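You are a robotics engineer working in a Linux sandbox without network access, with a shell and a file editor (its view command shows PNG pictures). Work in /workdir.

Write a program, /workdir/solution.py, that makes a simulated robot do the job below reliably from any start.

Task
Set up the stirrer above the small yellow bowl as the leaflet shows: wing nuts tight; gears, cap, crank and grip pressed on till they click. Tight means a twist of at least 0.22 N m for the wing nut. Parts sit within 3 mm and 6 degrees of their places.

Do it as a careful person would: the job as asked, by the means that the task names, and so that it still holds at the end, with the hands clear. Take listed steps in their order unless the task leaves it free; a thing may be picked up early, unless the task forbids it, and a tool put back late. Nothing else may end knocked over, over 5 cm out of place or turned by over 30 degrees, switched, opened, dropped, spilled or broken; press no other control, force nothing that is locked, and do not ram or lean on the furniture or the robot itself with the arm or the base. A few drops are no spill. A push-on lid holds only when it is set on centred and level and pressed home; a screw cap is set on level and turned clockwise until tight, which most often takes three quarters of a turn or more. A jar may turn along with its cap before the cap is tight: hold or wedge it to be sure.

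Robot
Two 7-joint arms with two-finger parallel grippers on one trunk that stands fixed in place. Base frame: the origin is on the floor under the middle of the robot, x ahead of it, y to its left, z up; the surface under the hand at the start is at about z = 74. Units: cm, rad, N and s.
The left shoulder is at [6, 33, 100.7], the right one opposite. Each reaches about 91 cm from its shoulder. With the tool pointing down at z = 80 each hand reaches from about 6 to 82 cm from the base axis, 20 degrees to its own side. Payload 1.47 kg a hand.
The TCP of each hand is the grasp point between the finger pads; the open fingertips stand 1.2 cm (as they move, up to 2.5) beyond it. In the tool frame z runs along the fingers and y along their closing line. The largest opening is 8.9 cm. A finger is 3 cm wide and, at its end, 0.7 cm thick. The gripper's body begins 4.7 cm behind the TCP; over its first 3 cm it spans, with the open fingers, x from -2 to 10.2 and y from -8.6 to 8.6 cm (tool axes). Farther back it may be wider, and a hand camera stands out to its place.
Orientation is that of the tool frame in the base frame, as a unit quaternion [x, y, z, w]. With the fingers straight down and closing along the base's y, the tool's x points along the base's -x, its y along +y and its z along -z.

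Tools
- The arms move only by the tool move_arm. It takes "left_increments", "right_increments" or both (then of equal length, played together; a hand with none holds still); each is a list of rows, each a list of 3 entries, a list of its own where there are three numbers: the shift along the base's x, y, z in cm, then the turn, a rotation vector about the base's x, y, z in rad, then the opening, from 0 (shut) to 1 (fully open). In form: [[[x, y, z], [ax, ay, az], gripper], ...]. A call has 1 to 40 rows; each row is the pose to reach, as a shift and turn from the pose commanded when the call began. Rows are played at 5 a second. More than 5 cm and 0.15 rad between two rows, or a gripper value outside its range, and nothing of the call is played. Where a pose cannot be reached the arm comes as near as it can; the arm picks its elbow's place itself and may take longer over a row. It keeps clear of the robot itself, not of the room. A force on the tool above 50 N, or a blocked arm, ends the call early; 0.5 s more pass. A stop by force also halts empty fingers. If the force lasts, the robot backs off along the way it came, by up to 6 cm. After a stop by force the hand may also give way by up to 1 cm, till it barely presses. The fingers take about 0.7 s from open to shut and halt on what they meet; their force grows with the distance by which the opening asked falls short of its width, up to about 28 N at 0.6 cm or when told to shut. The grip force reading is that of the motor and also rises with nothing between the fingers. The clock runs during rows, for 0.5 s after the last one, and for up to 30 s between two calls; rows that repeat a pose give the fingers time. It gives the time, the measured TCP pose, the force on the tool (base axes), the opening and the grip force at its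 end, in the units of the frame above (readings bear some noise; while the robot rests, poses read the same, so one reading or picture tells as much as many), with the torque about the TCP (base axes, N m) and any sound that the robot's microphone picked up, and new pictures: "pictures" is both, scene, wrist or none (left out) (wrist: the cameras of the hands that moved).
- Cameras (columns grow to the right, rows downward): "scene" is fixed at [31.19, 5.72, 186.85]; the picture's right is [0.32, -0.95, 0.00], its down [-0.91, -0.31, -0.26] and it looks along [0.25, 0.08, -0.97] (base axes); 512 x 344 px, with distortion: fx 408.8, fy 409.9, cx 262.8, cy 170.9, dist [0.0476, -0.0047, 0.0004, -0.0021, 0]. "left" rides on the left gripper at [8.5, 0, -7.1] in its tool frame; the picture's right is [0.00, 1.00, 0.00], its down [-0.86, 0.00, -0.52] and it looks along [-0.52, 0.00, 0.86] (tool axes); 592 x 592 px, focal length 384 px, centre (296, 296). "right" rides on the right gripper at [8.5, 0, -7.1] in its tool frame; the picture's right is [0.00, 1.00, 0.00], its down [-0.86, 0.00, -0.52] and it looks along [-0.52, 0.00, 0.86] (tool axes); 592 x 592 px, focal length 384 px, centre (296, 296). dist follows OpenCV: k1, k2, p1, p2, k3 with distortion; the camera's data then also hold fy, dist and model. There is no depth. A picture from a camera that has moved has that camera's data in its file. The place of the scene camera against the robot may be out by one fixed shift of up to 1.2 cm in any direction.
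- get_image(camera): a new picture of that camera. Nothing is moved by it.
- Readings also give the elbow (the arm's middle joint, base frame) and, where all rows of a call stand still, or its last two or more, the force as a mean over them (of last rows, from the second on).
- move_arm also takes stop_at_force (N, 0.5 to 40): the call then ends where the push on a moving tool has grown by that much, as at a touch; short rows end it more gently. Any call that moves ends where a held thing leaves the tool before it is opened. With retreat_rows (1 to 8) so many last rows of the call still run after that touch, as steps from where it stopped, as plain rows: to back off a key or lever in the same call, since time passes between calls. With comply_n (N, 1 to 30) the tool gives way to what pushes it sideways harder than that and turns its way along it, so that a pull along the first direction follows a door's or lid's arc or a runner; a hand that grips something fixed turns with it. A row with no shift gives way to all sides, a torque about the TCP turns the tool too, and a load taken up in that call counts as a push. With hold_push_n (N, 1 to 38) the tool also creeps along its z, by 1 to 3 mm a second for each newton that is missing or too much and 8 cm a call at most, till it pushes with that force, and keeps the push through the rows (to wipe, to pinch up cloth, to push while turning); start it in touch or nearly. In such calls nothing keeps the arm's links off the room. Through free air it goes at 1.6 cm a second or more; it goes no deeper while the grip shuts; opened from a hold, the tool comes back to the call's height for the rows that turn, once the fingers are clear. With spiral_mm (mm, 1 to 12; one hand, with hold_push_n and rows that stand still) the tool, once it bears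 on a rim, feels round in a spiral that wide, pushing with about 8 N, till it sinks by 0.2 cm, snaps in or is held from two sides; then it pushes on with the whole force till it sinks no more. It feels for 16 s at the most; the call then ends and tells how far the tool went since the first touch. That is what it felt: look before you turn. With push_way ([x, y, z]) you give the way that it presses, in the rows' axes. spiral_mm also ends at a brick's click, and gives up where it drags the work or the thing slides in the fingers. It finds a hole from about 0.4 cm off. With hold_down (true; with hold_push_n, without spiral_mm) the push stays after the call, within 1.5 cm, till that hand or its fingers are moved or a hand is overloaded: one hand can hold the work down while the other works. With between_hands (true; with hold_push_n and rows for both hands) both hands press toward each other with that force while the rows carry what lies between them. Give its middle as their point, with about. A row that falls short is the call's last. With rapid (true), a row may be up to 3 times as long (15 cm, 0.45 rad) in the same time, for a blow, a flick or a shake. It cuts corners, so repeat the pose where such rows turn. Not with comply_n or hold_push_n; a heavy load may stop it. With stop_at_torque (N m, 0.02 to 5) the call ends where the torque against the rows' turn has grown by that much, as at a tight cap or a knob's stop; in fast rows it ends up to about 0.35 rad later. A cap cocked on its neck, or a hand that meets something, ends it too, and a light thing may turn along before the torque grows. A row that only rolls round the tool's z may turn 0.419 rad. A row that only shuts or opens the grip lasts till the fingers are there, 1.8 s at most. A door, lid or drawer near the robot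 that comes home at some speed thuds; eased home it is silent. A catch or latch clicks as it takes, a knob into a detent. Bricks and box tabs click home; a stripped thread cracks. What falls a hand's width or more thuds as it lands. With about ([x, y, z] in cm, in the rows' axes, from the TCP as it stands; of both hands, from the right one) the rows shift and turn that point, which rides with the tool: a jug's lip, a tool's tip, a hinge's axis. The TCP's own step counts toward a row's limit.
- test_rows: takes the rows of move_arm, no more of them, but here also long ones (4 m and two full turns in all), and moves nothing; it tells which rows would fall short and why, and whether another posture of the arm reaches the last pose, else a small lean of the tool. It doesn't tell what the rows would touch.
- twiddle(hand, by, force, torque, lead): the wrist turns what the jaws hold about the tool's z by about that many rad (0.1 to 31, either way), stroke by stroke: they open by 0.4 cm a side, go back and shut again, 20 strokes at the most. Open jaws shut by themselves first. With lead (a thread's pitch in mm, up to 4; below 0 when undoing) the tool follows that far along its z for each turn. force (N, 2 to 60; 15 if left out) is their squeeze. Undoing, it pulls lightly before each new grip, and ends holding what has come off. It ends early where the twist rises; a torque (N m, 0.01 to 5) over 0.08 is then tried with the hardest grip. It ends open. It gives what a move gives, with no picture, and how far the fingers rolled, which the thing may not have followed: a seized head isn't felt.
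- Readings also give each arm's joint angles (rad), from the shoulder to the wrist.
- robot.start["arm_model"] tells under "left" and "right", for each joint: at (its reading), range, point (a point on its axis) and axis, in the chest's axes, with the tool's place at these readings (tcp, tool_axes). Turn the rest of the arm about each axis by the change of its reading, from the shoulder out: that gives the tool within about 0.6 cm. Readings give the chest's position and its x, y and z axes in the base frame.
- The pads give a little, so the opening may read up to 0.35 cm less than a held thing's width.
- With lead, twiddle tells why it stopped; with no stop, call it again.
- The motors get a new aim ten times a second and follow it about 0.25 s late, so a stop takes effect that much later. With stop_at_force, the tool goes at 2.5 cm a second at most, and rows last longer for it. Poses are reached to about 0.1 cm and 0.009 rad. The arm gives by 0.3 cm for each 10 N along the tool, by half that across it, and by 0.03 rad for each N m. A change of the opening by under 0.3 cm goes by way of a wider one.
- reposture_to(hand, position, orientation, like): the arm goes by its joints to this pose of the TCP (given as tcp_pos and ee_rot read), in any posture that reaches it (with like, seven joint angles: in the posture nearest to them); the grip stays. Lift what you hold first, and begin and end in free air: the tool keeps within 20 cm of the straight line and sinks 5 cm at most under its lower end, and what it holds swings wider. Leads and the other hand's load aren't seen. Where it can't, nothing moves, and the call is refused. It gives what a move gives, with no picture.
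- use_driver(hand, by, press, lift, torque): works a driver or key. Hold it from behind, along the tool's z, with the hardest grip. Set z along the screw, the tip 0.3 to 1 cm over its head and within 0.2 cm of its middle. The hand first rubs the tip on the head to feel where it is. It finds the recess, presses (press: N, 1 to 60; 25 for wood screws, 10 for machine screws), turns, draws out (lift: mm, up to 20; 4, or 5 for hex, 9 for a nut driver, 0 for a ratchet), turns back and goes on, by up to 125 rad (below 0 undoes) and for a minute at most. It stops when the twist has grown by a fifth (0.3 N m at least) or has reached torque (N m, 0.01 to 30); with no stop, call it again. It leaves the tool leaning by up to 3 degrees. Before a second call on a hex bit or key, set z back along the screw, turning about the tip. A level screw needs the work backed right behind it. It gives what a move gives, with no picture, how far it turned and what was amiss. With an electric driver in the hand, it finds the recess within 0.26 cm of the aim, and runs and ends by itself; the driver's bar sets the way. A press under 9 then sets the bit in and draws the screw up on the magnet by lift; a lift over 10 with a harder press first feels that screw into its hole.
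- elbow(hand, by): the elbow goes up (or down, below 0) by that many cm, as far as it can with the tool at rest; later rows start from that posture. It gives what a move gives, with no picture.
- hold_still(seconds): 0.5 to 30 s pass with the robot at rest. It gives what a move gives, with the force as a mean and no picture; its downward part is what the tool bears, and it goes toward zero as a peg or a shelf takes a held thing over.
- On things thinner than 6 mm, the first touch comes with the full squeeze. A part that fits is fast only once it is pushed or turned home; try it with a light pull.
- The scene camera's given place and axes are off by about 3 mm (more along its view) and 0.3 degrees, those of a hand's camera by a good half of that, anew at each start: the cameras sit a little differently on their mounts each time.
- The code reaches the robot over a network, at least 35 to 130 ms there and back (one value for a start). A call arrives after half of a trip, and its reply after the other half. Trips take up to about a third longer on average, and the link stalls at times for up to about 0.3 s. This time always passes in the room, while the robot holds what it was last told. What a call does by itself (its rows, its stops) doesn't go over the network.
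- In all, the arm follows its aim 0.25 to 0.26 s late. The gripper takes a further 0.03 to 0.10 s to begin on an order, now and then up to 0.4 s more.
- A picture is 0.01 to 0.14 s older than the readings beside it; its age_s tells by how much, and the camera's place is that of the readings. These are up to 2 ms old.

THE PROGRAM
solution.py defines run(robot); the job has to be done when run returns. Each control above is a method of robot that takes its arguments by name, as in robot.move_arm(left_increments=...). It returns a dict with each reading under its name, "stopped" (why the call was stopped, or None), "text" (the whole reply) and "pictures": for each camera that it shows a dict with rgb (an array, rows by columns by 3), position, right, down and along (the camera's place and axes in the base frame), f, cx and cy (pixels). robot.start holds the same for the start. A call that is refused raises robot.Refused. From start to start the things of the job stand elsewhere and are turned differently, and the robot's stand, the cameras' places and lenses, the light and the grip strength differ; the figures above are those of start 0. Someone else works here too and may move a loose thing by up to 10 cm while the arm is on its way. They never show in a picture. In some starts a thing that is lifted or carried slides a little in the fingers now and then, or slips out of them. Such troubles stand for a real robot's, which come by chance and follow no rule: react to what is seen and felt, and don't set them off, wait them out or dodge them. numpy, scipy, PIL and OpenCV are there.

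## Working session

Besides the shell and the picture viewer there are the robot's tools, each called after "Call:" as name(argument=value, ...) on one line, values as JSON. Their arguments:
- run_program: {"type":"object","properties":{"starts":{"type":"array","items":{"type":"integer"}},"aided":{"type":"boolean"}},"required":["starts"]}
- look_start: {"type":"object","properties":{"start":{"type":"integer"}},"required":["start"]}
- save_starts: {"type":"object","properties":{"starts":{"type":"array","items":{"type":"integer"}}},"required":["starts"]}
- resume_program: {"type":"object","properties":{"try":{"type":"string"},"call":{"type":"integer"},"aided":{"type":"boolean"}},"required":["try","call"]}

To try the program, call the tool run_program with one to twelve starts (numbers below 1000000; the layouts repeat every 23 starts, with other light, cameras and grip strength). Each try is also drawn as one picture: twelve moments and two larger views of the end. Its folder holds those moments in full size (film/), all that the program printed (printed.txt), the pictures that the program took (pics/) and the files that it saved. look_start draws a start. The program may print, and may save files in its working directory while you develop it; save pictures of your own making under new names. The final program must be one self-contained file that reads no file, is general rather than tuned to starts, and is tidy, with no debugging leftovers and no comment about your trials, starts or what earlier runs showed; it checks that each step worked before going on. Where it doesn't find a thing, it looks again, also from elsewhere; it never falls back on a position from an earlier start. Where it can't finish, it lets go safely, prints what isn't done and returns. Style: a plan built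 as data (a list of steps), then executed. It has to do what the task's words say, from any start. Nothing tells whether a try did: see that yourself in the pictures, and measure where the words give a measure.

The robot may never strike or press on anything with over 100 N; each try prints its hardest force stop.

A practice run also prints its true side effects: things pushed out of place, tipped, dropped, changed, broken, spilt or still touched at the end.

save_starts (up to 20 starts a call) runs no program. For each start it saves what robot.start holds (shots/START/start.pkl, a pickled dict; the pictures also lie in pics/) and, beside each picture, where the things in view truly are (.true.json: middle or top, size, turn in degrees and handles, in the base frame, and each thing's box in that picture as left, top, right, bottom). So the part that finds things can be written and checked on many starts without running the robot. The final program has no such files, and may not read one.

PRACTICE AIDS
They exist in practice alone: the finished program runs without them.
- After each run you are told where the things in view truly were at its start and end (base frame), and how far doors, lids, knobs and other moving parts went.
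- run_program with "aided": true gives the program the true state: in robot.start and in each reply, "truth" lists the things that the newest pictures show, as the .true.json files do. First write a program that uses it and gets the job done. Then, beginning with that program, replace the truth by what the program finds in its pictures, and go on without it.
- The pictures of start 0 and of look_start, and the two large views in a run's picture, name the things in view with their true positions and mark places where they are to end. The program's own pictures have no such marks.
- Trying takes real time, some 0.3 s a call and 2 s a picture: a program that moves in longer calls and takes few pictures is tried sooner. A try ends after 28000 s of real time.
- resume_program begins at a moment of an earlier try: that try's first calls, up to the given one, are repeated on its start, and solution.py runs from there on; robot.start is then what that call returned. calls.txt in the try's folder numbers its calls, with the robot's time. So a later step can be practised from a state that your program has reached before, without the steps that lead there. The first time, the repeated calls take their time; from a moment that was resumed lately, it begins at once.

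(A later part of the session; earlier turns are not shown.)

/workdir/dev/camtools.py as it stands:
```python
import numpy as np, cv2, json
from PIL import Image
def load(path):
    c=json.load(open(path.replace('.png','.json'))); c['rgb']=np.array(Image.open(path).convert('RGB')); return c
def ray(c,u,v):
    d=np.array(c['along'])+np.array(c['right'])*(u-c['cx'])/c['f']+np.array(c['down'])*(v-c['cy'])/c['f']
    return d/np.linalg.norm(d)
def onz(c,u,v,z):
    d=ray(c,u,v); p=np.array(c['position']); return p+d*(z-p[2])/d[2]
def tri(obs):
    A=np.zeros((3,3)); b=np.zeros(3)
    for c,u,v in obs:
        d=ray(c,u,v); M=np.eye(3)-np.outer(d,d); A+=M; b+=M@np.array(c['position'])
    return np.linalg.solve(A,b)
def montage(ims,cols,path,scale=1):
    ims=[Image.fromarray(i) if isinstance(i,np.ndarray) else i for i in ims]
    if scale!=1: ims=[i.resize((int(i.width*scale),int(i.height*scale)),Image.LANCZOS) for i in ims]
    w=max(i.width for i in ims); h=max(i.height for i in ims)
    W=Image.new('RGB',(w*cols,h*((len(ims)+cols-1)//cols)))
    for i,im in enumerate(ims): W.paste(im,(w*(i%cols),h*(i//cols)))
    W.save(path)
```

```bash
cd /workdir; sed -n 380,744p src/70_work.py; cat src/80_plan.py
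```

```text
                carrier = carrier.carrier
            if carrier:
                other.pose = change @ other.pose

    def find_base_again(self):
        """Looks for the stirrer round where it stood."""
        before = self.base.pose
        views = self.two_looks(before[:3, 3])
        if not views or all(map(self.follow_stirrer, views)):
            return
        others = [thing for thing in self.things if thing not in self.mounted.values()]
        pose = find_large(BASE, views, before[:2, 3], (14, 14), others).pose
        self.move_along(self.base, pose @ turn(Z * np.pi * (pose[:3, 0] @ before[:3, 0] < 0)))
        if not all(map(self.follow_stirrer, views)):
            self.move_along(self.base, before)

    def bring(self, arm, place):
        """Carries what the hand holds to above a place, high enough to see past it if it can; returns the Reach."""
        reach = reach_place(arm, place, arm.width, arm.grasp, self.obstacles())
        if not reach:
            raise Trouble("the place is out of reach")
        poses = [raised(reach.hover, height) for height in (0, 3, 8)]
        postures, within = arm.chain.solve(poses, near=reach.joints)
        target = apply(place.pose, circle(0.5, place.depth + arm.held.shape.points[:, 2].min()))
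        for k, pose in enumerate(poses):
            back = arm.grasp @ inverse(pose)
            eye, points = apply(arm.grasp, MOUNT[:3, 3]), apply(back, target)
            within[k] &= not any(solid.hides(eye, points, 0.2).any() for solid in arm.held.shape.solids)
        arm.shunned.append(reach.pose)
        self.travel(arm, poses[within.argmax()], postures[within.argmax()])
        arm.shunned.pop()
        return reach

    def let_go(self, arm, opening, height):
        part, arm.held = arm.held, None
        arm.set_width(opening)
        back = arm.pose @ shift(z=-4.5)
        arm.glide(back, pace=1.2, rest=0, **({} if self.clearance(arm, back, opening, part) > 0 else {"stop_at_force": 7}))
        self.rise(arm, height, part)

    def put_down(self, arm, place):
        """Lowers the held part on a place till it bears; if it has moved much in the fingers, looks where it lies."""
        part, grasp = arm.held, arm.grasp
        reach = self.bring(arm, place)
        known = self.follow_slide(arm, arm.picture()) and alike(arm.grasp, grasp)
        goal = raised(place.pose @ reach.spin @ (arm.grasp if known else grasp), place.drop)
        if known:
            arm.glide(raised(goal, 1.2))
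            arm.check_way()
        arm.glide(raised(goal, -0.3), pace=0.2, stop_at_force=3)
        self.trace("down", part, None, place.pose @ reach.spin)
        known &= abs(arm.pose[2, 3] - goal[2, 3]) < 0.7 and not arm.slipped
        self.let_go(arm, reach.opening, 4)
        part.pose = place.pose @ reach.spin
        if not (known and place.steady):
            self.forget(part)

    def sink(self, arm, goal, free_torque=None):
        """Lowers the tool to a pose, unless the held part bears on something; whether it is there freely."""
        start = arm.pose[2, 3] - goal[2, 3]
        slow = np.linspace(min(start, 0.8), 0, 7)
        heights = [*np.linspace(start, slow[0], int(np.ceil((start - slow[0]) / 2)) + 1)[1:], *slow[1:]]
        arm.follow([raised(goal, height) for height in heights], stop_at_force=4)
        self.trace("sunk", arm.held, None, goal @ inverse(arm.grasp))
        return arm.pose[2, 3] - goal[2, 3] < 0.2 and (
            free_torque is None or np.linalg.norm((arm.torque - free_torque)[:2]) < 0.15)

    def slide_on(self, arm, step, seat):
        """Lowers the held part over the edges on its way, pecking round where it catches; whether it gets there."""
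        goal, torque, spacing = seat @ arm.grasp, arm.torque, 0.16
        edges = np.arange(step.depth - 0.3, 0, -0.3) if step.shape is BRIDGE else (
            step.depth - 0.4 - np.array((0, THREAD_LENGTH) if step.carrier == "base" else (0,)))
        for level in [*edges[edges > step.stop + 0.2], step.stop - 0.05]:
            for count, offset in enumerate(spacing * PECKS):
                trial = frame(offset) @ goal
                if count:
                    arm.follow([raised(arm.commanded, 0.15), raised(trial, (arm.pose - goal)[2, 3] + 0.15)])
                free = self.sink(arm, raised(trial, level), torque if level > 0 else None)
                if arm.slipped:
                    return False
                if arm.snapped or not free and (arm.pose - goal)[2, 3] < step.enough:
                    return True
                goal = frame((GIVE * arm.force + 0.7 * offset * free) * (1, 1, 0)) @ goal
                if free:
                    break
            else:
                return False
            spacing = 0.08
        return True

    def press(self, arm, seat):
        """Pushes the held part down, harder and harder while it bears on its place; whether it snaps home."""
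        if self.sink(arm, raised(arm.pose, seat[2, 3] - 0.6 - arm.held.pose[2, 3])):
            return arm.snapped
        for force in (10, 14, 20):
            if not arm.snapped and not arm.slipped and arm.held.pose[2, 3] > seat[2, 3] - 0.7:
                arm.play(STILL * 6, hold_push_n=force, push_way=DOWNWARD)
                self.trace(f"pressed {force}", arm.held, None, seat)
        return arm.snapped

    def strokes(self, arm, seat, height, sense, **options):
        """Turns the held nut down (sense 1) or up (-1) about the axis that the hand feels; yields after each half turn."""
        nut = arm.held
        axis = frame(np.r_[nut.pose[:2, 3], seat[2, 3]], seat[:3, :3])
        for _ in range(22):
            stroke = np.clip(2.0 - sense * arm.chain.roll_sense * arm.joints[6], 0.2, np.pi)
            poses = [turned_about(axis, -sense * angle) @ arm.pose for angle in np.linspace(0, stroke, 24)[1:]]
            arm.follow(poses, hold_push_n=3, push_way=[0, 0, -sense], **options)
            self.trace("stroke", nut, None, axis)
            yield nut.pose[2, 3] - seat[2, 3]
            yielded = (arm.pose - poses[-1])[:3, 3] + GIVE * arm.force
            axis = frame(yielded * (0.4, 0.4, 0) * (stroke > 2)) @ axis
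            height = np.clip(height - sense * THREAD_PITCH * stroke / (2 * np.pi), 0, THREAD_START)
            arm.held = None
            arm.set_width(5.6)
            nut.pose = nearest_spin(raised(axis, height), nut.pose)
            tool = nearest_spin(nut.pose @ grasp_on(NUT.holds[0], 0), arm.pose)
            arm.follow([tool @ turn(-Z * sense * angle) for angle in [*np.linspace(0, np.pi, 9), np.pi, np.pi]],
                       [5.6] * 10 + [0], rapid=True)
            arm.held, arm.grasp = nut, inverse(nut.pose) @ arm.pose

    def screw(self, arm, seat):
        """Screws the held nut down till the twist says that it is tight; whether it is."""
        return any(height < 0.25 and "torque" in (arm.stopped or "")
                   for height in self.strokes(arm, seat, THREAD_START, 1, stop_at_torque=NUT_TORQUE))

    def unscrew(self, arm):
        """Screws the held nut off, if it sits on a rod."""
        for seat in [self.place_for(step).pose for step in self.plan if step.shape is NUT]:
            x, y, z = apply(inverse(seat), arm.held.pose[:3, 3])
            if math.hypot(x, y) < 0.4 and abs(z) < THREAD_LENGTH:
                if not any(height > THREAD_LENGTH for height in self.strokes(arm, seat, z, -1)):
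                    self.let_go(arm, 5.6, 4)
                    raise Trouble("the wing nut does not come off")

    def crank_back(self, arm):
        """Turns the crank by its grip to where the leaflet shows it."""
        crank, start = self.mounted["crank"], arm.pose
        angle = np.clip(difference(self.place_for(self.step_named("crank")).pose, crank.pose)[5], -0.8, 0.8)
        if abs(angle) > 0.03:
            arm.follow([turned_about(crank.pose, share * angle) @ start for share in np.r_[np.linspace(0.1, 1, 10), 1]],
                       stop_at_force=5)
            self.move_along(crank, turned_about(crank.pose, difference(arm.pose, start)[5]) @ crank.pose)

    def line_up(self, arm, step):
        """Carries the held part to above its place, till neither has moved on the way; returns the Reach."""
        for _ in range(4):
            place, grasp = self.place_for(step), arm.grasp
            reach = self.bring(arm, place)
            view = arm.picture()
            if not self.follow_slide(arm, view):
                raise Trouble(f"the {step.name} has moved in the fingers")
            if not self.follow_stirrer(view):
                self.find_base_again()
            elif alike(self.place_for(step).pose, place.pose) and alike(inverse(arm.grasp), inverse(grasp), 2.5):
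                self.refit_carrier(self.mounted[step.carrier], view)
                return reach
        raise Trouble(f"the place of the {step.name} is not clear")

    def set_on(self, arm, step):
        """Carries the held part to its place and slides it on; returns the Reach, the seat and whether it is on."""
        reach = self.line_up(arm, step)
        seat = self.mounted[step.carrier].pose @ step.seat @ reach.spin @ shift(y=RIM_SHIFT * (step.shape is BOWL))
        above = raised(seat @ arm.grasp, step.depth + 0.4)
        arm.glide(raised(above, 2), rest=0)
        arm.check_way()
        arm.aim(above, pace=0.5, stop_at_force=6)
        self.trace("above", arm.held, None, raised(seat, step.depth + 0.4))
        if arm.stopped and not arm.slipped and arm.pose[2, 3] > above[2, 3] + 0.7:
            raise Trouble(f"something is in the way of the {step.name}")
        on = not arm.slipped and self.slide_on(arm, step, seat)
        return reach, seat, on and (step.finish != "press" or arm.snapped or self.press(arm, seat))

    def draw_off(self, arm, step, seat):
        """Lifts the held part off its place again; whether it comes."""
        arm.glide(raised(arm.pose, seat[2, 3] + step.depth + 1.5 - arm.held.pose[2, 3]), pace=0.5, stop_at_force=7)
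        return not arm.stopped

    def mount(self, arm, step):
        part, arm.snapped = arm.held, False
        for _ in range(2):
            reach, seat, on = self.set_on(arm, step)
            if on or arm.slipped or not self.draw_off(arm, step, seat):
                break
            arm.shunned.append(reach.pose)
        else:
            raise Trouble(f"the {step.name} does not go on")
        fast = step.finish == "set" or on and (step.finish == "press" or self.screw(arm, seat))
        if fast and step.carrier == "crank":
            self.crank_back(arm)
        self.let_go(arm, reach.opening, max(step.depth - 2, 3))
        self.confirm(arm, step, part, fast)

    def glances(self, arm, spot):
        """Pictures of a spot: from where the hand is, if it points down, and then from two sides."""
        if steepness(arm.pose) < 0.85:
            yield arm.picture()
        for more in 0, 1.6:
            view = self.look(arm, spot, 24, yaw_of(arm.pose @ DOWN) + more, -0.3)
            if view:
                yield view

    def seen_at(self, step, part, seat, views):
        """A part as some views show it at its seat, or caught on the way there."""
        others, play, fits = self.others(part), 0.3 if step.shape is BOWL else 0.1, []
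        for height in 0, 1.2, max(step.depth - THREAD_LENGTH, 0.5), step.depth:
            seen = Thing(step.shape, raised(seat, height))
            fit([seen], views, others, (8, 6, 4, 3, 2, 2), [stiffness((play, play, 0.1, 0.02, 0.02, 0.2))])
            seen.pose = seen.pose if step.shape.period else nearest_spin(seen.pose, seat)
            seen.merit = match(seen, views, others) + 0.1 * (height == 0)
            fits.append(seen)
        return max(fits, key=lambda seen: seen.merit)

    def confirm(self, arm, step, part, fast):
        """Looks whether a part sits in its place, and notes it as mounted or as loose."""
        carrier, views, seen = self.mounted[step.carrier], [], None
        for view in self.glances(arm, part.heart):
            views.append(view)
            self.follow_stirrer(view)
            seat = carrier.pose @ step.seat
            seat = nearest_spin(seat, part.pose) if step.finish == "screw" else seat
            seen = self.seen_at(step, part, seat, views)
            self.trace("mounted", seen, view, seat)
            error = difference(seen.pose, seat)
            seated = seen.merit > 0.45 and max(np.linalg.norm(error[:2]), abs(error[2]), 2.7 * np.linalg.norm(error[3:])) < 0.23
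            if fast and (seated or step.finish != "set"):
                part.pose = moved(seat, error * LEVEL * seated)
                part.carrier, self.mounted[step.name] = carrier, part
                for thing in carrier, part:
                    if thing.shape.tips:
                        self.refit_carrier(thing, view)
                return
        if seen and seen.merit > 0.5:
            part.pose = seen.pose
        else:
            self.forget(part)
        raise Trouble(f"the {step.name} is not home")

    def free_hands(self):
        """Puts down whatever a hand still holds after a trouble, or looks for what it has lost."""
        arm = self.active
        part = arm.held
        if arm.slipped:
            arm.held = None
            self.rise(arm, 4, part)
            self.forget(part)
        elif part:
            self.lift(arm)
            self.put_down(arm, self.place_to_leave(arm))

    def place_to_leave(self, arm):
        """A free place on the table where the hand can easily let go of what it holds."""
        part, around, found = arm.held, self.obstacles(), []
        for drop, rest in itertools.product((0, 0.6, 1.5), part.shape.rests):
            for stop in itertools.islice(self.resting_places(arm, part, rest), 16):
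                stop.drop = drop
                reach = reach_place(arm, stop, arm.width, arm.grasp, around)
                if reach and reach.cost < 1.5:
                    return stop
                found += [(reach.cost + drop, stop)] if reach else []
        if not found:
            raise Trouble(f"there is no place for the {part.shape.name}")
        return min(found, key=lambda option: option[0])[1]

    def advance(self, step):
        """Mounts a step's part, or does the next thing that is needed for that."""
        if not self.loose(step.shape):
            self.search_table(step.shape)
        place, parts = self.place_for(step), self.loose(step.shape)
        if not parts:
            self.phantoms.clear()
            raise Trouble(f"no {step.shape.name} is in sight")
        seat = cKDTree(apply(place.pose, step.shape.cloud))
        blockers = [other for other in self.loose() if other not in parts and seat.query(other.cloud)[0].min() < 0.7]
        free = [part for part in parts if not any(self.lying_on(part))]
        if not blockers and free:
            routes = []
            for part in free:
                around = self.obstacles(part)
                routes.append((*self.route(part, step, around, around), part))
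            cost, pick, part = min(routes, key=lambda route: route[0])
            if pick:
                self.trace(f"route {cost:.1f}", part, pick=pick, direct=True)
                self.take(pick, part)
                return self.mount(pick.arm, step)
        first = blockers or free or list(self.lying_on(parts[0]))
        if not any(map(self.move_aside, first)):
            self.forget(first[0])
            raise Trouble(f"there is no way to take the {first[0].shape.name}")

    def persist(self, name, action, tries):
        """Repeats an action, with free hands, till it tells that its work is done; whether it is."""
        for _ in range(tries):
            try:
                self.free_hands()
                if action():
                    return True
            except (Trouble, self.robot.Refused) as trouble:
                print(f"{name}: {trouble}")
                self.trace(f"!! {trouble}")
        return False

    def is_crowded(self, part):
        """Whether a part would be shut in by the stirrer, or could be taken only at the risk of disturbing it."""
        step = self.next_step(part.shape)
        gap = cKDTree(Obstacles(self.planned(each.name) for each in self.plan).cloud).query(part.cloud)[0].min()
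        limit = LAST_RESORT
        if step.carrier == "base" and gap < 14:
            ways = itertools.islice(picks(self.arms, part, Obstacles(self.site(self.plan[0]))), 8)
            limit = min([limit] + [pick.cost + 0.3 for pick in ways])
        return gap < 1.0 or not any(pick.cost < limit for pick in picks(self.arms, part, Obstacles(self.site(step))))

    def clear_site(self):
        """Moves one part that lies too near to where the stirrer goes; whether none is left."""
        for part in self.loose():
            if part.shape is not BOWL and self.cleared.count(part) < 2 and self.is_crowded(part):
                self.cleared.append(part)
                if self.move_aside(part):
                    return False
        return True

    def is_askew(self, step):
        """Whether a mounted part, looked at from both sides, has been turned out of its place."""
        part = self.mounted[step.name]
        for side in 1, -1:
            view = self.look(self.active, part.heart, 22, yaw_of(self.base.pose) + side * QUARTER, 0.1)
            if view:
                self.follow_stirrer(view)
                self.follow_turn(part, view)
            self.trace(f"askew {np.degrees(difference(part.pose, self.place_for(step).pose)[5]):.1f}")
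            if abs(difference(part.pose, self.place_for(step).pose)[5]) < ASKEW:
                return False
        return True

    def review(self, step):
        """Looks at the parts that a step may have turned; from the first that is askew on, all counts as not done."""
        for k, earlier in enumerate(self.plan):
            if earlier.shape is step.review and earlier.name in self.mounted and self.is_askew(earlier):
                print(f"{earlier.name}: it is askew and has to be mounted anew")
                for name in self.mounted.keys() & {later.name for later in self.plan[k:]}:
                    self.mounted.pop(name).carrier = None
        return True

    def prepare(self):
        """Finds the things and clears the stirrer's site; whether the work can begin."""
        if self.persist("survey", self.survey, 3):
            self.mounted["base"] = self.base
            self.persist("clearing", self.clear_site, 12)
        return bool(self.mounted)

    def perform(self, step):
        """Works at a step till it is done, and reviews what it may have disturbed; whether the work can go on."""
        if not self.persist(step.name, lambda: self.advance(step) or step.name in self.mounted, 16):
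            return False
        self.persist(step.name, lambda: self.review(step), 2)
        return True

    def withdraw(self):
        """Puts down what is still held, and takes the working hand clear."""
        arm = self.active
        if not self.persist("withdrawing", lambda: self.park(arm) or True, 3) and arm.held:
            arm.glide(raised(arm.pose, TABLE + 3 - arm.pose[2, 3]), pace=0.5, stop_at_force=3)
            self.let_go(arm, FULL_WIDTH, 10)


def make_plan():
    """The leaflet's steps in their order; x runs along the base toward the robot's left."""
    sides = (("left", ROD_SPREAD), ("right", -ROD_SPREAD))
    plan, level = [Step("bowl", BOWL, "base", shift(z=PLATE_TOP), 1.5)], PLATE_TOP
    for shape, height in ((PILLAR, 8.15), (CLAMP, 1.0), (SPACER, 2.2)):
        plan += [Step(f"{side} {shape.name}", shape, "base", shift(x, 0, level) @ turn(Z * np.pi * (x > 0)),
                      ROD_TOP - level, stop=1.0 if shape is PILLAR else 0.0, enough=1.6) for side, x in sides]
        level += height
    plan.append(Step("bridge", BRIDGE, "base", shift(z=level), ROD_TOP - level, enough=0.9, review=CLAMP))
    level += 1.2
    plan += [Step(f"{side} wing nut", NUT, "base", shift(x, 0, level), ROD_TOP - level, "screw", 0.9,
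                  review=CLAMP if side == "right" else None) for side, x in sides]
    return plan + [
        Step("white beater", WHITE, "bridge", shift(BEATER_SPREAD, 0, 1.2), 11.1, stop=0.2, enough=1.65),
        Step("red beater", RED, "bridge", shift(-BEATER_SPREAD, 0, 1.2), 11.1, stop=0.2, enough=1.65),
        Step("left gear", GEAR, "white beater", shift(z=1.4), 2.98, "press", 0.5),
        Step("right gear", GEAR, "red beater", shift(z=1.4), 3.88, "press", 0.5),
        Step("cap", CAP, "white beater", shift(z=3.4), 0.98, "press", 0.5),
        Step("crank", CRANK, "red beater", shift(z=3.4) @ turn(Z * np.pi), 1.88, "press", 0.5),
        Step("grip", GRIP, "crank", shift(CRANK_THROW, 0, 2.8), 1.53, "press", 0.5)]


def run(robot):
    plan = make_plan()
    worker = Worker(robot, plan)
    if worker.prepare():
        for _ in range(2 * len(plan)):
            step = worker.next_step()
            if not step or not worker.perform(step):
                break
    worker.withdraw()
    left = [step.name for step in plan if step.name not in worker.mounted]
    print("not done: " + ", ".join(left) if left else "the stirrer is set up")
```

```bash
cd /workdir; cat dev/t_lean.py; cat dev/final.py; cat dev/build.sh; cat dev/x_trace.py; cat dev/x_1.py; cat dev/sum.sh
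```

```text
exec(open('/workdir/dev/base.py').read())
def leans(beater,turns):
    for yaw in np.arange(16)*np.pi/8:
        edge=beater.pose@turn(Z*yaw)@shift(x=1.96)
        for a in turns:
            for t in (0.2,0.3):
                yield edge@turn(Y*t)@inverse(edge)@turned_about(beater.pose,a)
out=[]
for run in sys.argv[1:]:
    S=shots(run)[0]; done=set(); s=run[4:]+':'
    for sh in S:
        if sh['tag'] not in('mounted','held') or sh['shape'] not in('gear','cap','crank','grip') or sh['n'] in done: continue
        done.add(sh['n']); v=sh['view']; v.arm.camera_error=sh['err']; v.arm.tint=sh['tint']
        last=[x for x in S if x['n']==sh['n']][-1]
        T=[Thing(SH[n],p) for n,p in last['things']]
        for b in [t for t in T if t.shape in (WHITE,RED)]:
            st=[t for t in T if t is not b and t.pose[2,3]>b.pose[2,3]+1 and t.pose[2,3]<b.pose[2,3]+7 and (np.linalg.norm((t.pose-b.pose)[:2,3])<1 or t.shape is GRIP and b.shape is RED)]
            if not st or b.pose[2,3]<85: continue
            whole=joined([b]+st); O=[t for t in T if t is not b and t not in st]
            n=len(outline(whole,v,O)[0])
            if n<60: continue
            turns=np.arange(-.5,.51,.1) if any(t.shape is CRANK for t in st) else (0,)
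            pr=stiffness((0.07,0.07,0.03,0.02,0.02,0.1))
            up,ut=locate(whole,v,O,pr,np.array([turned_about(b.pose,a) for a in turns]))
            M=np.array(list(leans(b,turns))); sc,_=edge_scores(whole,v,O,M)
            F=[refit(Thing(whole.shape,M[k]@whole.pose),v,O,pr,(6,4,3,2)) for k in np.argsort(-sc)[:3]]
            e=[edge_match([t],[v],O) for t in F]; k=int(np.argmax(e))
            out.append((e[k]-up,run,sh['n'],sh['tag'],b.shape.name,n,len(st),round(up,2),round(e[k],2),np.degrees(difference(F[k].pose,b.pose)[3:]).round()))
out.sort(key=lambda o:-o[0])
for o in out[:26]: print('%.2f'%o[0],*o[1:])
print(len(out),np.percentile([o[0] for o in out],[10,50,90]),np.percentile([o[5] for o in out],[1,5,10,50]),np.percentile([o[7] for o in out],[1,5,10,50]))
import glob,re,ast,subprocess
text=''.join(open(p).read() for p in sorted(glob.glob('/workdir/src/*.py')))
text=''.join(l for l in text.splitlines(True) if not l.lstrip().startswith('self.trace('))
ast.parse(text); assert 'trace' not in text
open('/workdir/solution.py','w').write(text.rstrip()+'\n')
print(subprocess.run('python -m pyflakes /workdir/solution.py',shell=True,capture_output=True,text=True).stdout, len(text.splitlines()),'lines')
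#!/bin/bash
# build.sh [run step [last]] : dev build
cd /workdir; { cat src/*.py; if [ -n "$1" ] && [ "$1" != - ]; then echo "RESUME=('$1',$2)"; else echo "RESUME=None"; fi; echo "LAST=${3:-99}; SHORT=[$SHORT]"; cat dev/x_trace.py dev/x_1.py; } > solution.py
python -m pyflakes solution.py 2>/dev/null | head; python -c "import ast;ast.parse(open('/workdir/solution.py').read())"
import pickle,time,re,traceback,os
LOG=open('log.txt','w',buffering=1); SHOTS=[]; STATE={'clock':0,'step':'','calls':0}
ALL={s.name:s for s in (BASE,RACK,STRIP,LEAFLET,BOWL,BRIDGE,POST)+LOOSE}
def f(v,n=2): return '['+' '.join(f'{x:.{n}f}' for x in np.ravel(v))+']'
def dd(a,b):
    d=difference(a,b); return f(d[:3])+f(np.degrees(d[3:]),1)
def log(*a): print(f"{STATE['clock']:5.0f}",*a,file=LOG)
class Counted:
    def __init__(s,r): s._r=r; s.start=r.start; s.Refused=r.Refused
    def __getattr__(s,n):
        def call(**k):
            STATE['calls']+=1; return getattr(s._r,n)(**k)
        return call
_note=Arm.note
def note(self,reply):
    _note(self,reply); STATE['clock']=reply['clock']
    STATE.setdefault('keys',set(reply)); new=set(reply)-STATE['keys']
    STATE["keys"]|=new
    extra=[l for l in reply['text'].split('\n') if not re.match(r'(clock|left_|right_|chest|stops so far|stopped in|\w+ joints allow)',l) and l.strip()]
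    st=re.sub(r'; the commanded.*|\(\w+ hand\)|stopped in ','',reply['stopped'] or '').replace('the force on the tool changed by as much as was asked','force')
    if reply['stopped'] and 'raw' not in STATE: STATE['raw']=1; log('RAW',reply['stopped'])
    if extra or st: log('      ~',st,'|',' / '.join(extra)[:200])
Arm.note=note
TRUE={}
def tell(reply):
    now={}
    for t in reply.get('truth') or []:
        if t['name'] in ('stirrer base','small folding bowl','stirrer bridge') or t['centre'][2]>76.5 and 'pillar' not in t['name']:
            key=(t['name'],tuple(t['centre']),t['yaw'],t['tilt'])
            if key not in TRUE: TRUE[key]=1; log('      T',t['name'],t['centre'],t['yaw'],t['tilt'])
_pic=Arm.picture
def pic(self):
    r=self.robot.get_image(camera=self.name); tell(r); return View(r['pictures'][self.name],self)
Arm.picture=pic
_vi=View.__init__
def vi(self,picture,arm):
    _vi(self,picture,arm); self.raw=picture
View.__init__=vi
def trace(self,tag,thing=None,view=None,before=None,pick=None,direct=None):
    route=pick
    if thing is None: return tag and log(tag)
    if tag in('survey','search'):
        k=STATE[tag]=STATE.get(tag,0)+1
        pickle.dump([dict(v.raw,hand=v.arm.name,tag='s',width=v.width,offset=v.arm.camera_offset) for v in thing],open('views.pkl' if tag=='survey' and k==1 else f'{tag}{k}.pkl','wb'))
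        pickle.dump({a.name:a.camera_offset for a in self.arms},open('offsets.pkl','wb'))
        return log(tag,len(self.things),[dd(a.camera_error,np.eye(4)) for a in self.arms] if tag=='survey' else '')
    arm=self.active; s=f'{tag} {thing.shape.name}'
    if route: s+=f' {route.arm.name} direct={direct} hold {thing.shape.holds.index(route.hold)} cost {route.cost:.2f} steep {steepness(route.reach.pose):.2f} open {route.reach.opening:.1f} at {f(thing.pose[:3,3],1)}'
    if before is not None: s+=' d'+dd(thing.pose,before)
    if view:
        v=view; O=[t for t in self.things if np.linalg.norm(t.pose-thing.pose)>0 and not(t.shape in(thing.shape,) or t.shape.tips is thing.shape)]
        s+=f' edge {edge_match([thing],[v],O):.2f}'+(f' col {colour_match(thing,v):.2f}' if thing.shape.colour else '')
        if not hasattr(v,'number'):
            v.number=STATE['n']=STATE.get('n',0)+1; cv2.imwrite(f'v{v.number:03d}.png',v.rgb.astype(np.uint8)[...,::-1])
        s+=f' #{v.number}'
        name=thing.shape.name if thing.shape.name!='tips' else 'tips '+[n for n,x in ALL.items() if x.tips is thing.shape][0]
        SHOTS.append(dict(tag=tag,step=STATE['step'],n=v.number,shape=name,pose=thing.pose,before=before,cam={k:x for k,x in v.raw.items() if k!='rgb'},hand=v.arm.name,err=v.arm.camera_error,width=v.width,tool=arm.pose,tint=v.arm.tint,things=[(t.shape.name,t.pose) for t in self.things]))
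        pickle.dump(SHOTS,open('shots.pkl','wb'))
    elif not route: s+=f' w {arm.width:.2f} F{f(arm.force,1)} T{f(arm.torque)} j7 {arm.joints[6]:.2f}'
    log('  ',s)
Room.trace=trace
class Saver(pickle.Pickler):
    def persistent_id(s,o):
        if isinstance(o,Counted): return ('robot',)
        if isinstance(o,list) and o and isinstance(o[0],Step): return ('plan',)
        if isinstance(o,Shape): return ('shape',o.name)
        if isinstance(o,type) and o.__name__ in('Worker','Arm','Chain','Thing'): return ('class',o.__name__)
def checkpoint(w,k):
    with open(f'cp{k:02d}.pkl','wb') as o: Saver(o).dump((w,STATE['calls']))
    log(f'== cp{k:02d} call',STATE['calls'],STATE['step'])
def restore(path,robot):
    class Loader(pickle.Unpickler):
        def persistent_load(s,p): return robot if p[0]=='robot' else make_plan() if p[0]=='plan' else ALL[p[1]] if p[0]=='shape' else globals()[p[1]]
    w,STATE['calls']=Loader(open(path,'rb')).load()
    for a in w.arms:
        a.chain.roll_sense=np.sign(a.chain.axes[6]@a.chain.tool[:3,2]); a.opening=a.width; a.__dict__.setdefault('shunned',[])
    w.__dict__.setdefault('plan',make_plan()); w.__dict__.setdefault('cleared',[]); w.feet=[Thing(POST, shift(*arm.chain.points[0][:2], TABLE)) for arm in w.arms]
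    return w
Arm.trace=lambda self,d: log('        aim',f(d[:3]),f(np.degrees(d[3:]),1))

_print=print
def print(*a,**k):
    if 'not done' in str(a[0]) or 'set up' in str(a[0]) or len(a)>1: _print(*a,**k)
def layout(robot):
    P={i:pickle.load(open(f'/workdir/dev/pos.pkl','rb'))[i] for i in range(23)}
    return min(P,key=lambda i:np.linalg.norm(np.subtract(P[i],robot.start['left_tcp_pos']+robot.start['right_tcp_pos'])))
_run,_perform=run,Worker.perform
def perform(w,step):
    k=w.plan.index(step); STATE['step']=step.name; checkpoint(w,k)
    return k<LAST and _perform(w,step)
Worker.perform=perform
def run(robot):
    robot=Counted(robot)
    try:
        if not RESUME: return _run(robot)
        w=restore(f'/workdir/runs/{RESUME[0]}/cp{RESUME[1]:02d}.pkl',robot); pickle.dump({a.name:a.camera_offset for a in w.arms},open('offsets.pkl','wb'))
        w.plan[:]=make_plan()
        while (step:=w.next_step()):
            if not w.perform(step): print('not done',step.name); break
        w.withdraw()
    except Exception as e:
        log('!!',traceback.format_exc()[-900:]); _print('CRASH',repr(e))
#!/bin/bash
# sum.sh batch : troubles and the number of sinks for each step
for r in /workdir/runs/$1_*; do echo "== $(basename $r): $(awk '/== cp/{if(n!="")printf "%s ",n; n=0} / sunk /{n++} END{print n}' $r/log.txt)"; grep -E '!!|RAWX|50 N|thud' $r/log.txt | sed -E 's/ +/ /g; s/the //g' | cut -c1-90 | awk '{k=$0; sub(/^ ?[0-9]+ /,"",k); if(k!=p) printf "%s;", $0; p=k} END{if(NR)print ""}'; done
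```

```bash
cd /workdir; ls runs | tr '\n' ' ' | cut -c1-3000; echo; cat dev/lg.sh; grep -n "== cp" runs/029_139/log.txt | tail -8; grep -n "== cp" runs/*_122/log.txt | tail -8
```

```text
003_start0 004_start8 005_start8 006_start8 007_start8 008_start0 008_start1 008_start2 008_start6 009_start10 009_start11 009_start12 009_start13 009_start14 009_start17 009_start21 009_start3 009_start4 009_start5 009_start7 009_start9 010_start2 010_start3 010_start4 010_start7 011_start10 011_start7 012_start10 013_start11 013_start3 013_start4 013_start7 014_start15 014_start16 014_start18 014_start19 014_start20 014_start22 014_start4 014_start7 014_start8 015_start18 016_start18 017_start16 018_start15 018_start16 018_start18 018_start19 018_start22 018_start4 018_start7 018_start8 019_start10 019_start11 019_start13 019_start14 019_start15 019_start16 019_start19 019_start4 019_start7 019_start8 020_start14 021_start27 021_start30 021_start31 021_start33 021_start37 021_start38 021_start39 021_start42 022_start46 022_start47 022_start48 022_start49 022_start55 022_start58 022_start64 022_start67 023_start49 024_start73 024_start74 024_start75 024_start80 024_start82 024_start86 024_start89 024_start91 025_start100 025_start102 025_start105 025_start114 025_start92 025_start94 025_start96 025_start99 028_start115 028_start119 028_start122 028_start123 028_start125 028_start128 028_start137 028_start94 029_start139 029_start141 029_start143 029_start144 029_start147 029_start149 029_start150 029_start152 

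#!/bin/bash
# lg.sh run from to [grep -v pattern]
awk -v a=$2 -v b=$3 '$1>=a && $1<=b' /workdir/runs/$1/log.txt | grep -vE "${4:-^$}" | grep -vE '~ row [0-9]+ : force \| $' | sed -E 's/ +/ /g; s/-0\.0+([] ])/0\1/g; s/([[ ])0\.0+([] ])/\10\2/g; s/([[ ])0\.0+([] ])/\10\2/g; s/([[ -])0\.([0-9])/\1.\2/g; s/the readings are.*//; s/stopped \(.*//; s/direct=//; s/ j7.*//; s/^ //' | { [ -n "$TQ" ] && cat || sed -E 's/ T\[[^]]*\]//'; } | cut -c1-130grep: runs/029_139/log.txt: No such file or directory
grep: runs/*_122/log.txt: No such file or directory
```

```bash
cd /workdir; export OMP_NUM_THREADS=1 OPENBLAS_NUM_THREADS=1; time python dev/t_lean.py runs/029_139 runs/*_122 | head -30; cat dev/base.py; cat dev/v_multi.py
```

```text
import sys,pickle,glob,types
sys.path.insert(0,'/workdir/dev')
for f in sorted(glob.glob('/workdir/src/*.py')): exec(compile(open(f).read(),f,'exec'))
from camtools import montage
np.set_printoptions(precision=3,suppress=True,linewidth=160)
class FA(types.SimpleNamespace): __hash__=object.__hash__; __eq__=object.__eq__
def fake_arm(name="left"): return FA(name=name,width=8.88,camera_error=np.eye(4),tint=(0.2,-0.33),camera_offset=np.zeros(3))
def draw(view,things,scale=3,crop=None,others=()):
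    im=cv2.resize(view.rgb.astype(np.uint8),None,fx=scale,fy=scale,interpolation=cv2.INTER_CUBIC)
    allp=[]
    for t in things:
        p,n=outline(t,view,others); uv=(view.project(p)+.5)*scale-.5; allp.append(uv)
        for u,v in uv: cv2.circle(im,(int(round(u)),int(round(v))),0 if scale<3 else 1,(0,255,0),-1)
    if crop:
        a=np.vstack(allp); c=((a.min(0)+a.max(0))/2).astype(int) if len(a) else np.array([296*scale]*2)
        im=cv2.copyMakeBorder(im,crop,crop,crop,crop,0)[c[1]+crop//2:c[1]+crop+crop//2,c[0]+crop//2:c[0]+crop+crop//2]
    return im[::-1,::-1]
def numfit(make,p0,sig,views,arm,cal=True,reaches=(6,6,4,4,3,3,2,2,2,1.5,1.5)):
    """make(p)->things; numeric fit of params and camera."""
    p=np.array(p0,float); sig=np.array(sig,float); n=len(p)
    for reach in reaches:
        T=make(p); Ts=[make(p+1e-2*np.eye(n)[i]) for i in range(n)]
        H=np.diag(np.r_[1/sig**2,[1/.17**2]*3,[1/.003**2]*3]) ; g=np.zeros(n+6)
        ce=difference(arm.camera_error,np.eye(4)); g[:n]=-(p-p0)/sig**2; g[n:]=-np.diag(H)[n:]*ce
        if not cal: H[n:,n:]+=np.eye(6)*1e14
        tot=[]
        for v in views:
            for k,t in enumerate(T):
                O=T+getattr(v,'others',[]); P,N=outline(t,v,O)
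                if len(P)<6: continue
                off,w,_,Jc=edge_equations(P,N,v,reach)
                V=apply(t.pose,np.vstack([s.src for s in t.shape.solids]+t.shape.rims)); uv=v.project(V)
                own=np.concatenate([[i]*len(s) for i,s in enumerate([s.src for s in t.shape.solids]+t.shape.rims)])
                d,idx=cKDTree(V).query(P,k=2); wt=d[:,::-1]/(d.sum(1,keepdims=True)+1e-9)
                J=np.zeros((len(P),n))
                for i in range(n):
                    t2=Ts[i][k]; dv=(v.project(apply(t2.pose,np.vstack([s.src for s in t2.shape.solids]+t2.shape.rims)))-uv)/1e-2
                    J[:,i]=((dv[idx]*wt[...,None]).sum(1)*N).sum(1)
                J=np.c_[J,Jc]; H+=J.T@(J*w[:,None]); g+=J.T@(w*off); tot.append(np.c_[off,w])
        d=np.linalg.solve(H,g); p+=d[:n]; arm.camera_error=moved(arm.camera_error,d[n:])
    tot=np.vstack(tot); print('rms',np.sqrt((tot[:,0]**2*tot[:,1]).sum()/tot[:,1].sum()),'w',tot[:,1].mean(),'cam',difference(arm.camera_error,np.eye(4))*[1,1,1,57.3,57.3,57.3])
    return p,np.sqrt(np.diag(np.linalg.inv(H)))[:n]
_oi=Solid.__init__
def _ni(self,*g):
    _oi(self,*g); self.src=np.vstack(g)
Solid.__init__=_ni
import os,json,re
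@functools.lru_cache(None)
def offsets(path):
    d=os.path.dirname(path)
    if os.path.exists(d+'/offsets.pkl'): return pickle.load(open(d+'/offsets.pkl','rb'))
    st=pickle.load(open('/workdir/shots/%s/start.pkl'%d.split('start')[1],'rb'))
    return {n:Arm(types.SimpleNamespace(start=st),n).camera_offset for n in('left','right')}
def load_views(path):
    arms={}
    out=[]
    for p in pickle.load(open(path,'rb')):
        a=arms.setdefault(p['hand'],fake_arm(p['hand'])); a.camera_offset=p['offset'] if 'offset' in p else offsets(path)[p['hand']]; a.width=p.get('width',8.88)
        v=View(p,a); v.tag=p['tag']; out.append(v)
    return out,arms
def ortho(view,z,x0,x1,y0,y1,s=8,grid=None):
    Xg,Yg=np.meshgrid(np.arange(x1,x0,-1/s),np.arange(y1,y0,-1/s),indexing='ij')
    im=view.sample(view.rgb,view.project(np.stack([Xg,Yg,np.full_like(Xg,z)],-1))).clip(0,255).astype(np.uint8)
    if grid:
        for x in range(int(np.ceil(x0/grid))*grid,int(x1)+1,grid):
            r=int((x1-x)*s); cv2.line(im,(0,r),(8,r),(0,255,0)); cv2.putText(im,str(x),(10,r+4),0,.4,(0,255,0))
        for y in range(int(np.ceil(y0/grid))*grid,int(y1)+1,grid):
            c=int((y1-y)*s); cv2.line(im,(c,0),(c,8),(0,255,0)); cv2.putText(im,str(y),(c-8,20),0,.4,(0,255,0))
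    return im
def survey(i): return load_views(sorted(glob.glob(f'/workdir/runs/0??_start{i}/views.pkl'))[0])
SH={s.name:s for s in (BASE,RACK,STRIP,LEAFLET,BOWL,BRIDGE)+LOOSE}
SH.update({'tips '+n:s.tips for n,s in SH.items() if s.tips}); Arm.trace=Room.trace=lambda *a,**k:None
def shots(run):
    S=pickle.load(open(f'/workdir/runs/{run}/shots.pkl','rb')); arms={}; V={}
    for s in S:
        a=arms.setdefault(s['hand'],fake_arm(s['hand'])); a.width=s['width']; a.camera_error=s['err']; a.tint=s['tint']; a.camera_offset=offsets(f'/workdir/runs/{run}/x')[s['hand']]
        if s['n'] not in V: V[s['n']]=View(dict(s['cam'],rgb=cv2.imread(f'/workdir/runs/{run}/v{s["n"]:03d}.png')[...,::-1]),a)
        s['view']=V[s['n']]; s['thing']=Thing(SH[s['shape']],s['pose'])
    return S,arms
"""v_multi.py scale crop run:n[:k] ... : pictures with fitted outlines, centred on the k-th shot"""
exec(open('/workdir/dev/base.py').read())
sc=float(sys.argv[1]); crop=int(sys.argv[2]); ims=[]; cache={}
for a in sys.argv[3:]:
    run,n,*k=a.split(':'); n=int(n)
    if '_' not in run: run=run.replace('.','_start')
    if run not in cache: cache[run]=shots(run)[0]
    ss=[s for s in cache[run] if s['n']==n]; v=ss[0]['view']; v.arm.camera_error=ss[0]['err']
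    im=cv2.resize(v.rgb.astype(np.uint8),None,fx=sc,fy=sc,interpolation=cv2.INTER_CUBIC)
    for s,c in zip(ss,[(0,255,0),(255,0,255),(0,255,255),(255,0,0)]*3):
        for u,w in (v.project(outline(s['thing'],v,[x['thing'] for x in ss if x['shape']!=s['shape']])[0])+.5)*sc-.5: im[int(round(w)),int(round(u))]=c
    if crop:
        c=(v.project(ss[int(k[0]) if k else 0]['thing'].heart)*sc).astype(int).clip(crop//2,int(592*sc)-crop//2); im=im[c[1]-crop//2:c[1]+crop//2,c[0]-crop//2:c[0]+crop//2].copy()
    cv2.putText(im,f'{run[-7:]} {n} {ss[0]["tag"]} {ss[0]["shape"]}',(4,14),0,.45,(255,255,0)); ims.append(im)
montage(ims,max(1,min(len(ims),1600//ims[0].shape[1])),'/workdir/pics/a.png',1)Traceback (most recent call last):
  File "/workdir/dev/t_lean.py", line 10, in <module>
    S=shots(run)[0]; done=set(); s=run[4:]+':'
      ~~~~~^^^^^
  File "<string>", line 74, in shots
FileNotFoundError: [Errno 2] No such file or directory: '/workdir/runs/runs/029_139/shots.pkl'

real	0m0.617s
user	0m0.509s
sys	0m0.073s
```

```bash
cd /workdir; export OMP_NUM_THREADS=1 OPENBLAS_NUM_THREADS=1; python dev/t_lean.py 029_start139 028_start122 | head -20; grep "== cp" runs/029_start139/log.txt | tail -6; grep "== cp" runs/028_start122/log.txt | tail -4
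```

```text
0.36 028_start122 85 held red beater 143 2 0.14 0.5 [ 15.  -8. -19.]
0.30 028_start122 90 held red beater 205 2 0.1 0.4 [ 14.  -8. -20.]
0.30 028_start122 80 held red beater 235 2 0.12 0.42 [ 15.  -9. -19.]
0.30 028_start122 81 held red beater 253 2 0.11 0.41 [ 16.  -9. -19.]
0.30 028_start122 76 held red beater 172 2 0.15 0.45 [ 15.  -9. -19.]
0.30 028_start122 72 mounted red beater 235 2 0.24 0.54 [ 15.  -3. -16.]
0.25 028_start122 75 held red beater 214 2 0.13 0.38 [ 10.  -5. -14.]
0.20 028_start122 97 held red beater 284 2 0.18 0.38 [16. -7.  2.]
0.16 029_start139 72 held white beater 202 1 0.11 0.27 [  0. -12.  -1.]
0.15 028_start122 96 held red beater 194 2 0.19 0.34 [ 13. -12.   7.]
0.14 028_start122 92 held red beater 203 2 0.23 0.37 [16. -7.  6.]
0.14 029_start139 69 mounted white beater 183 1 0.1 0.24 [  2. -10.   2.]
0.09 029_start139 81 held red beater 192 1 0.15 0.24 [-11.  -2.   4.]
0.08 028_start122 102 mounted white beater 141 2 0.26 0.34 [-9. -5.  2.]
0.08 028_start122 101 held white beater 157 2 0.24 0.31 [-9. -5.  1.]
0.05 028_start122 86 held red beater 163 2 0.11 0.15 [ 7. 16.  6.]
0.01 029_start139 78 mounted red beater 186 1 0.24 0.25 [-9.  7.  2.]
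-0.00 029_start139 77 held red beater 191 1 0.26 0.25 [-13.  10.   1.]
-0.00 028_start122 63 held white beater 140 1 0.24 0.24 [8. 9. 0.]
-0.01 028_start122 67 held white beater 195 1 0.3 0.29 [-0. 13. -3.]
  874 == cp11 call 447 red beater
  969 == cp12 call 494 left gear
  998 == cp13 call 514 right gear
 1030 == cp14 call 536 cap
 1133 == cp15 call 599 crank
 1165 == cp16 call 619 grip
  865 == cp13 call 445 right gear
  894 == cp14 call 464 cap
  924 == cp15 call 483 crank
  962 == cp16 call 502 grip
```

```bash
cd /workdir; export OMP_NUM_THREADS=1 OPENBLAS_NUM_THREADS=1; TQ=1 dev/lg.sh 029_start139 998 1062; echo; TQ=1 dev/lg.sh 028_start122 924 975; python dev/v_multi.py 2 420 029.139:69 029.139:72 028.122:72 028.122:80
```

```text
998 T white beater [62.7, 24.9, 84.4] 34.0 0
998 T beater gear [62.7, 24.9, 90.3] -142.0 0
998 stirrer .48 522 [-.02 -.04 -0. -0. ]
998 mounted gear d[.09 .07 .06][.1 .4 0] edge .38 col .83 #65
998 carrier tips d[.14 .02 0][0 0 0] edge .35 #65
998 == cp13 call 514 right gear
998 route .1 gear left True hold 0 cost .04 steep 0 open 4.2 at [47.3 15.8 74.0]
1003 hover gear d[-.06 .01 0][0 0 0] edge .37 col .57 #66
1009 closed gear w 2.03 F[.1 .3 -.1] T[0 .02 -.02]
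1009 anchor gear d[.04 .01 0][0 0 0] edge .38 col .38 #67
1014 T beater gear [62.9, 19.6, 101.7] 102.0 0
1014 held gear d[-.01 .01 -.01][0 0 0] edge .42 col .38 #68
1014 stirrer .45 706 [-.02 .01 -0. 0. ]
1014 carrier tips d[.09 -.03 0][0 0 0] edge .40 #68
1020 above gear d[.04 0 -.01][.4 0 -.3] w 2.03 F[.4 .5 -.4] T[.03 .02 -.03]
1022 sunk gear d[.09 0 -.01][0 -.2 .3] w 2.03 F[.1 -.7 -.3] T[.03 .01 -.01]
1024 sunk gear d[.01 -.05 -.07][.1 .4 -.2] w 2.03 F[-.1 .2 -.1] T[-.01 -.04 0]
1026 ~ row 5 : force | heard: snap
1026 sunk gear d[.03 -.01 .60][.1 0 -.1] w 2.03 F[-.6 -.2 -1.1] T[-.01 -.01 .03]
1030 T red beater [63.1, 19.3, 84.9] 21.0 0
1030 T white beater [63.3, 24.8, 85.0] 16.0 14
1030 T beater gear [63.1, 19.3, 90.3] 75.0 0
1030 T beater gear [61.9, 25.0, 90.8] -160.0 14
1030 stirrer .37 721 [-0. -.01 -0. -0. ]
1030 mounted gear d[.05 -.05 .04][0 .3 0] edge .36 col .81 #69
1030 carrier tips d[.11 -.05 0][0 0 0] edge .42 #69
1030 == cp14 call 536 cap
1030 route .3 cap left True hold 0 cost .26 steep 0 open 3.6 at [34.6 -25.6 74.0]
1033 hover cap d[-.06 -.04 0][0 0 0] edge .79 col .88 #70
1038 closed cap w 1.58 F[.2 .1 .2] T[.01 .03 -.01]
1038 anchor cap d[-.02 .06 0][0 0 0] edge .58 col .90 #71
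1046 T spindle cap [62.6, 24.7, 97.6] -55.0 0
1046 held cap d[-.01 .03 0][0 0 0] edge .71 col .89 #72
1046 stirrer .34 814 [-.02 .05 -0. 0. ]
1046 carrier tips d[-.06 .02 0][0 0 0] edge .17 #72
1051 above cap d[-.01 .09 -.04][0 .2 -.2] w 1.58 F[-.2 .1 -.2] T[-.01 0 .01]
1053 sunk cap d[.18 .07 .11][-.1 -.3 .2] w 1.58 F[1.4 -.6 2.4] T[-.04 -.03 0]
1054 sunk cap d[.16 .04 1.07][-.3 -.4 0] w 1.58 F[1.9 -.6 .9] T[-.01 -.06 .01]
1056 pressed 10 cap d[.63 .08 .24][-.4 -.9 .2] w 1.58 F[4.4 -1.0 6.6] T[-.06 -.13 .02]
1058 pressed 14 cap d[.75 .06 .02][-.3 -1.3 .2] w 1.58 F[7.4 -1.4 11.4] T[-.04 -.16 0]
1060 pressed 20 cap d[.80 .05 -.34][-.6 -1.3 .2] w 1.58 F[5.1 -1.3 17.4] T[-.13 .05 0]
1062 way -.1 3.0 3.0

924 T stirrer bridge [49.4, 15.6, 87.3] -87.0 0
924 T red beater [49.6, 12.9, 84.9] -133.0 0
924 T short spacer [50.1, 2.8, 85.6] -16.0 0
924 T white beater [49.4, 18.4, 84.4] 30.0 0
924 T beater gear [49.6, 12.9, 90.3] 50.0 0
924 T beater gear [49.4, 18.4, 90.3] 81.0 0
924 T spindle cap [49.4, 18.4, 92.1] -175.0 0
924 stirrer .43 752 [-.02 .01 -0. 0. ]
924 mounted cap d[-.05 .06 .02][-.1 -.1 0] edge .70 col .51 #68
924 carrier tips d[0 0 0][0 0 0] edge 0 #68
924 == cp15 call 483 crank
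924 route .5 crank right True hold 0 cost .38 steep .39 open 4.2 at [49.9 -30.1 74.4]
933 hover crank d[0 .03 0][0 0 -.2] edge .73 col .96 #69
938 closed crank w 2.20 F[-.3 .1 0] T[.01 .02 -.03]
938 anchor crank d[.01 .04 0][.2 .3 1.0] edge .64 col .93 #70
947 T stirrer crank [49.8, 10.5, 99.9] -88.0 1
947 held crank d[-.01 -.03 .02][0 0 -.1] edge .69 col .83 #71
947 stirrer .36 569 [-.01 .04 -0. 0. ]
947 carrier tips d[-.01 -.02 0][0 0 0] edge .44 #71
952 above crank d[-.01 .02 .03][.1 .1 .1] w 2.20 F[-.1 -.2 -.4] T[0 .03 .01]
954 sunk crank d[.01 .01 -.01][-.2 -.2 .1] w 2.20 F[.2 -.8 .4] T[0 0 0]
956 sunk crank d[-.04 .05 .04][.1 .1 .1] w 2.20 F[-.4 -.3 .3] T[.02 -.03 0]
958 ~ row 5 : force | heard: snap
958 sunk crank d[.05 .01 .67][.1 -.1 0] w 2.20 F[0 -.6 1.0] T[-.03 -.05 -.01]
962 T red beater [49.8, 13.4, 85.4] -151.0 13
962 T white beater [49.3, 18.5, 84.4] 8.0 0
962 T beater gear [49.3, 12.2, 90.7] 32.0 13
962 T beater gear [49.3, 18.5, 90.3] 59.0 0
962 T spindle cap [49.3, 18.5, 92.1] 163.0 0
962 T stirrer crank [48.6, 9.3, 93.3] -103.0 13
962 stirrer .35 545 [-.01 .01 0. 0. ]
962 mounted crank d[-.06 -.01 .05][-.6 -.4 1.7] edge .14 col .40 #72
962 carrier tips d[0 0 0][0 0 0] edge 0 #72
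962 carrier tips d[.02 -.08 0][0 0 0] edge .12 #72
962 == cp16 call 502 grip
962 route .1 grip left True hold 0 cost .06 steep 0 open 4.5 at [49.6 -6.4 74.0]
972 hover grip d[.03 .07 0][0 0 0] edge .72 col .77 #73
```

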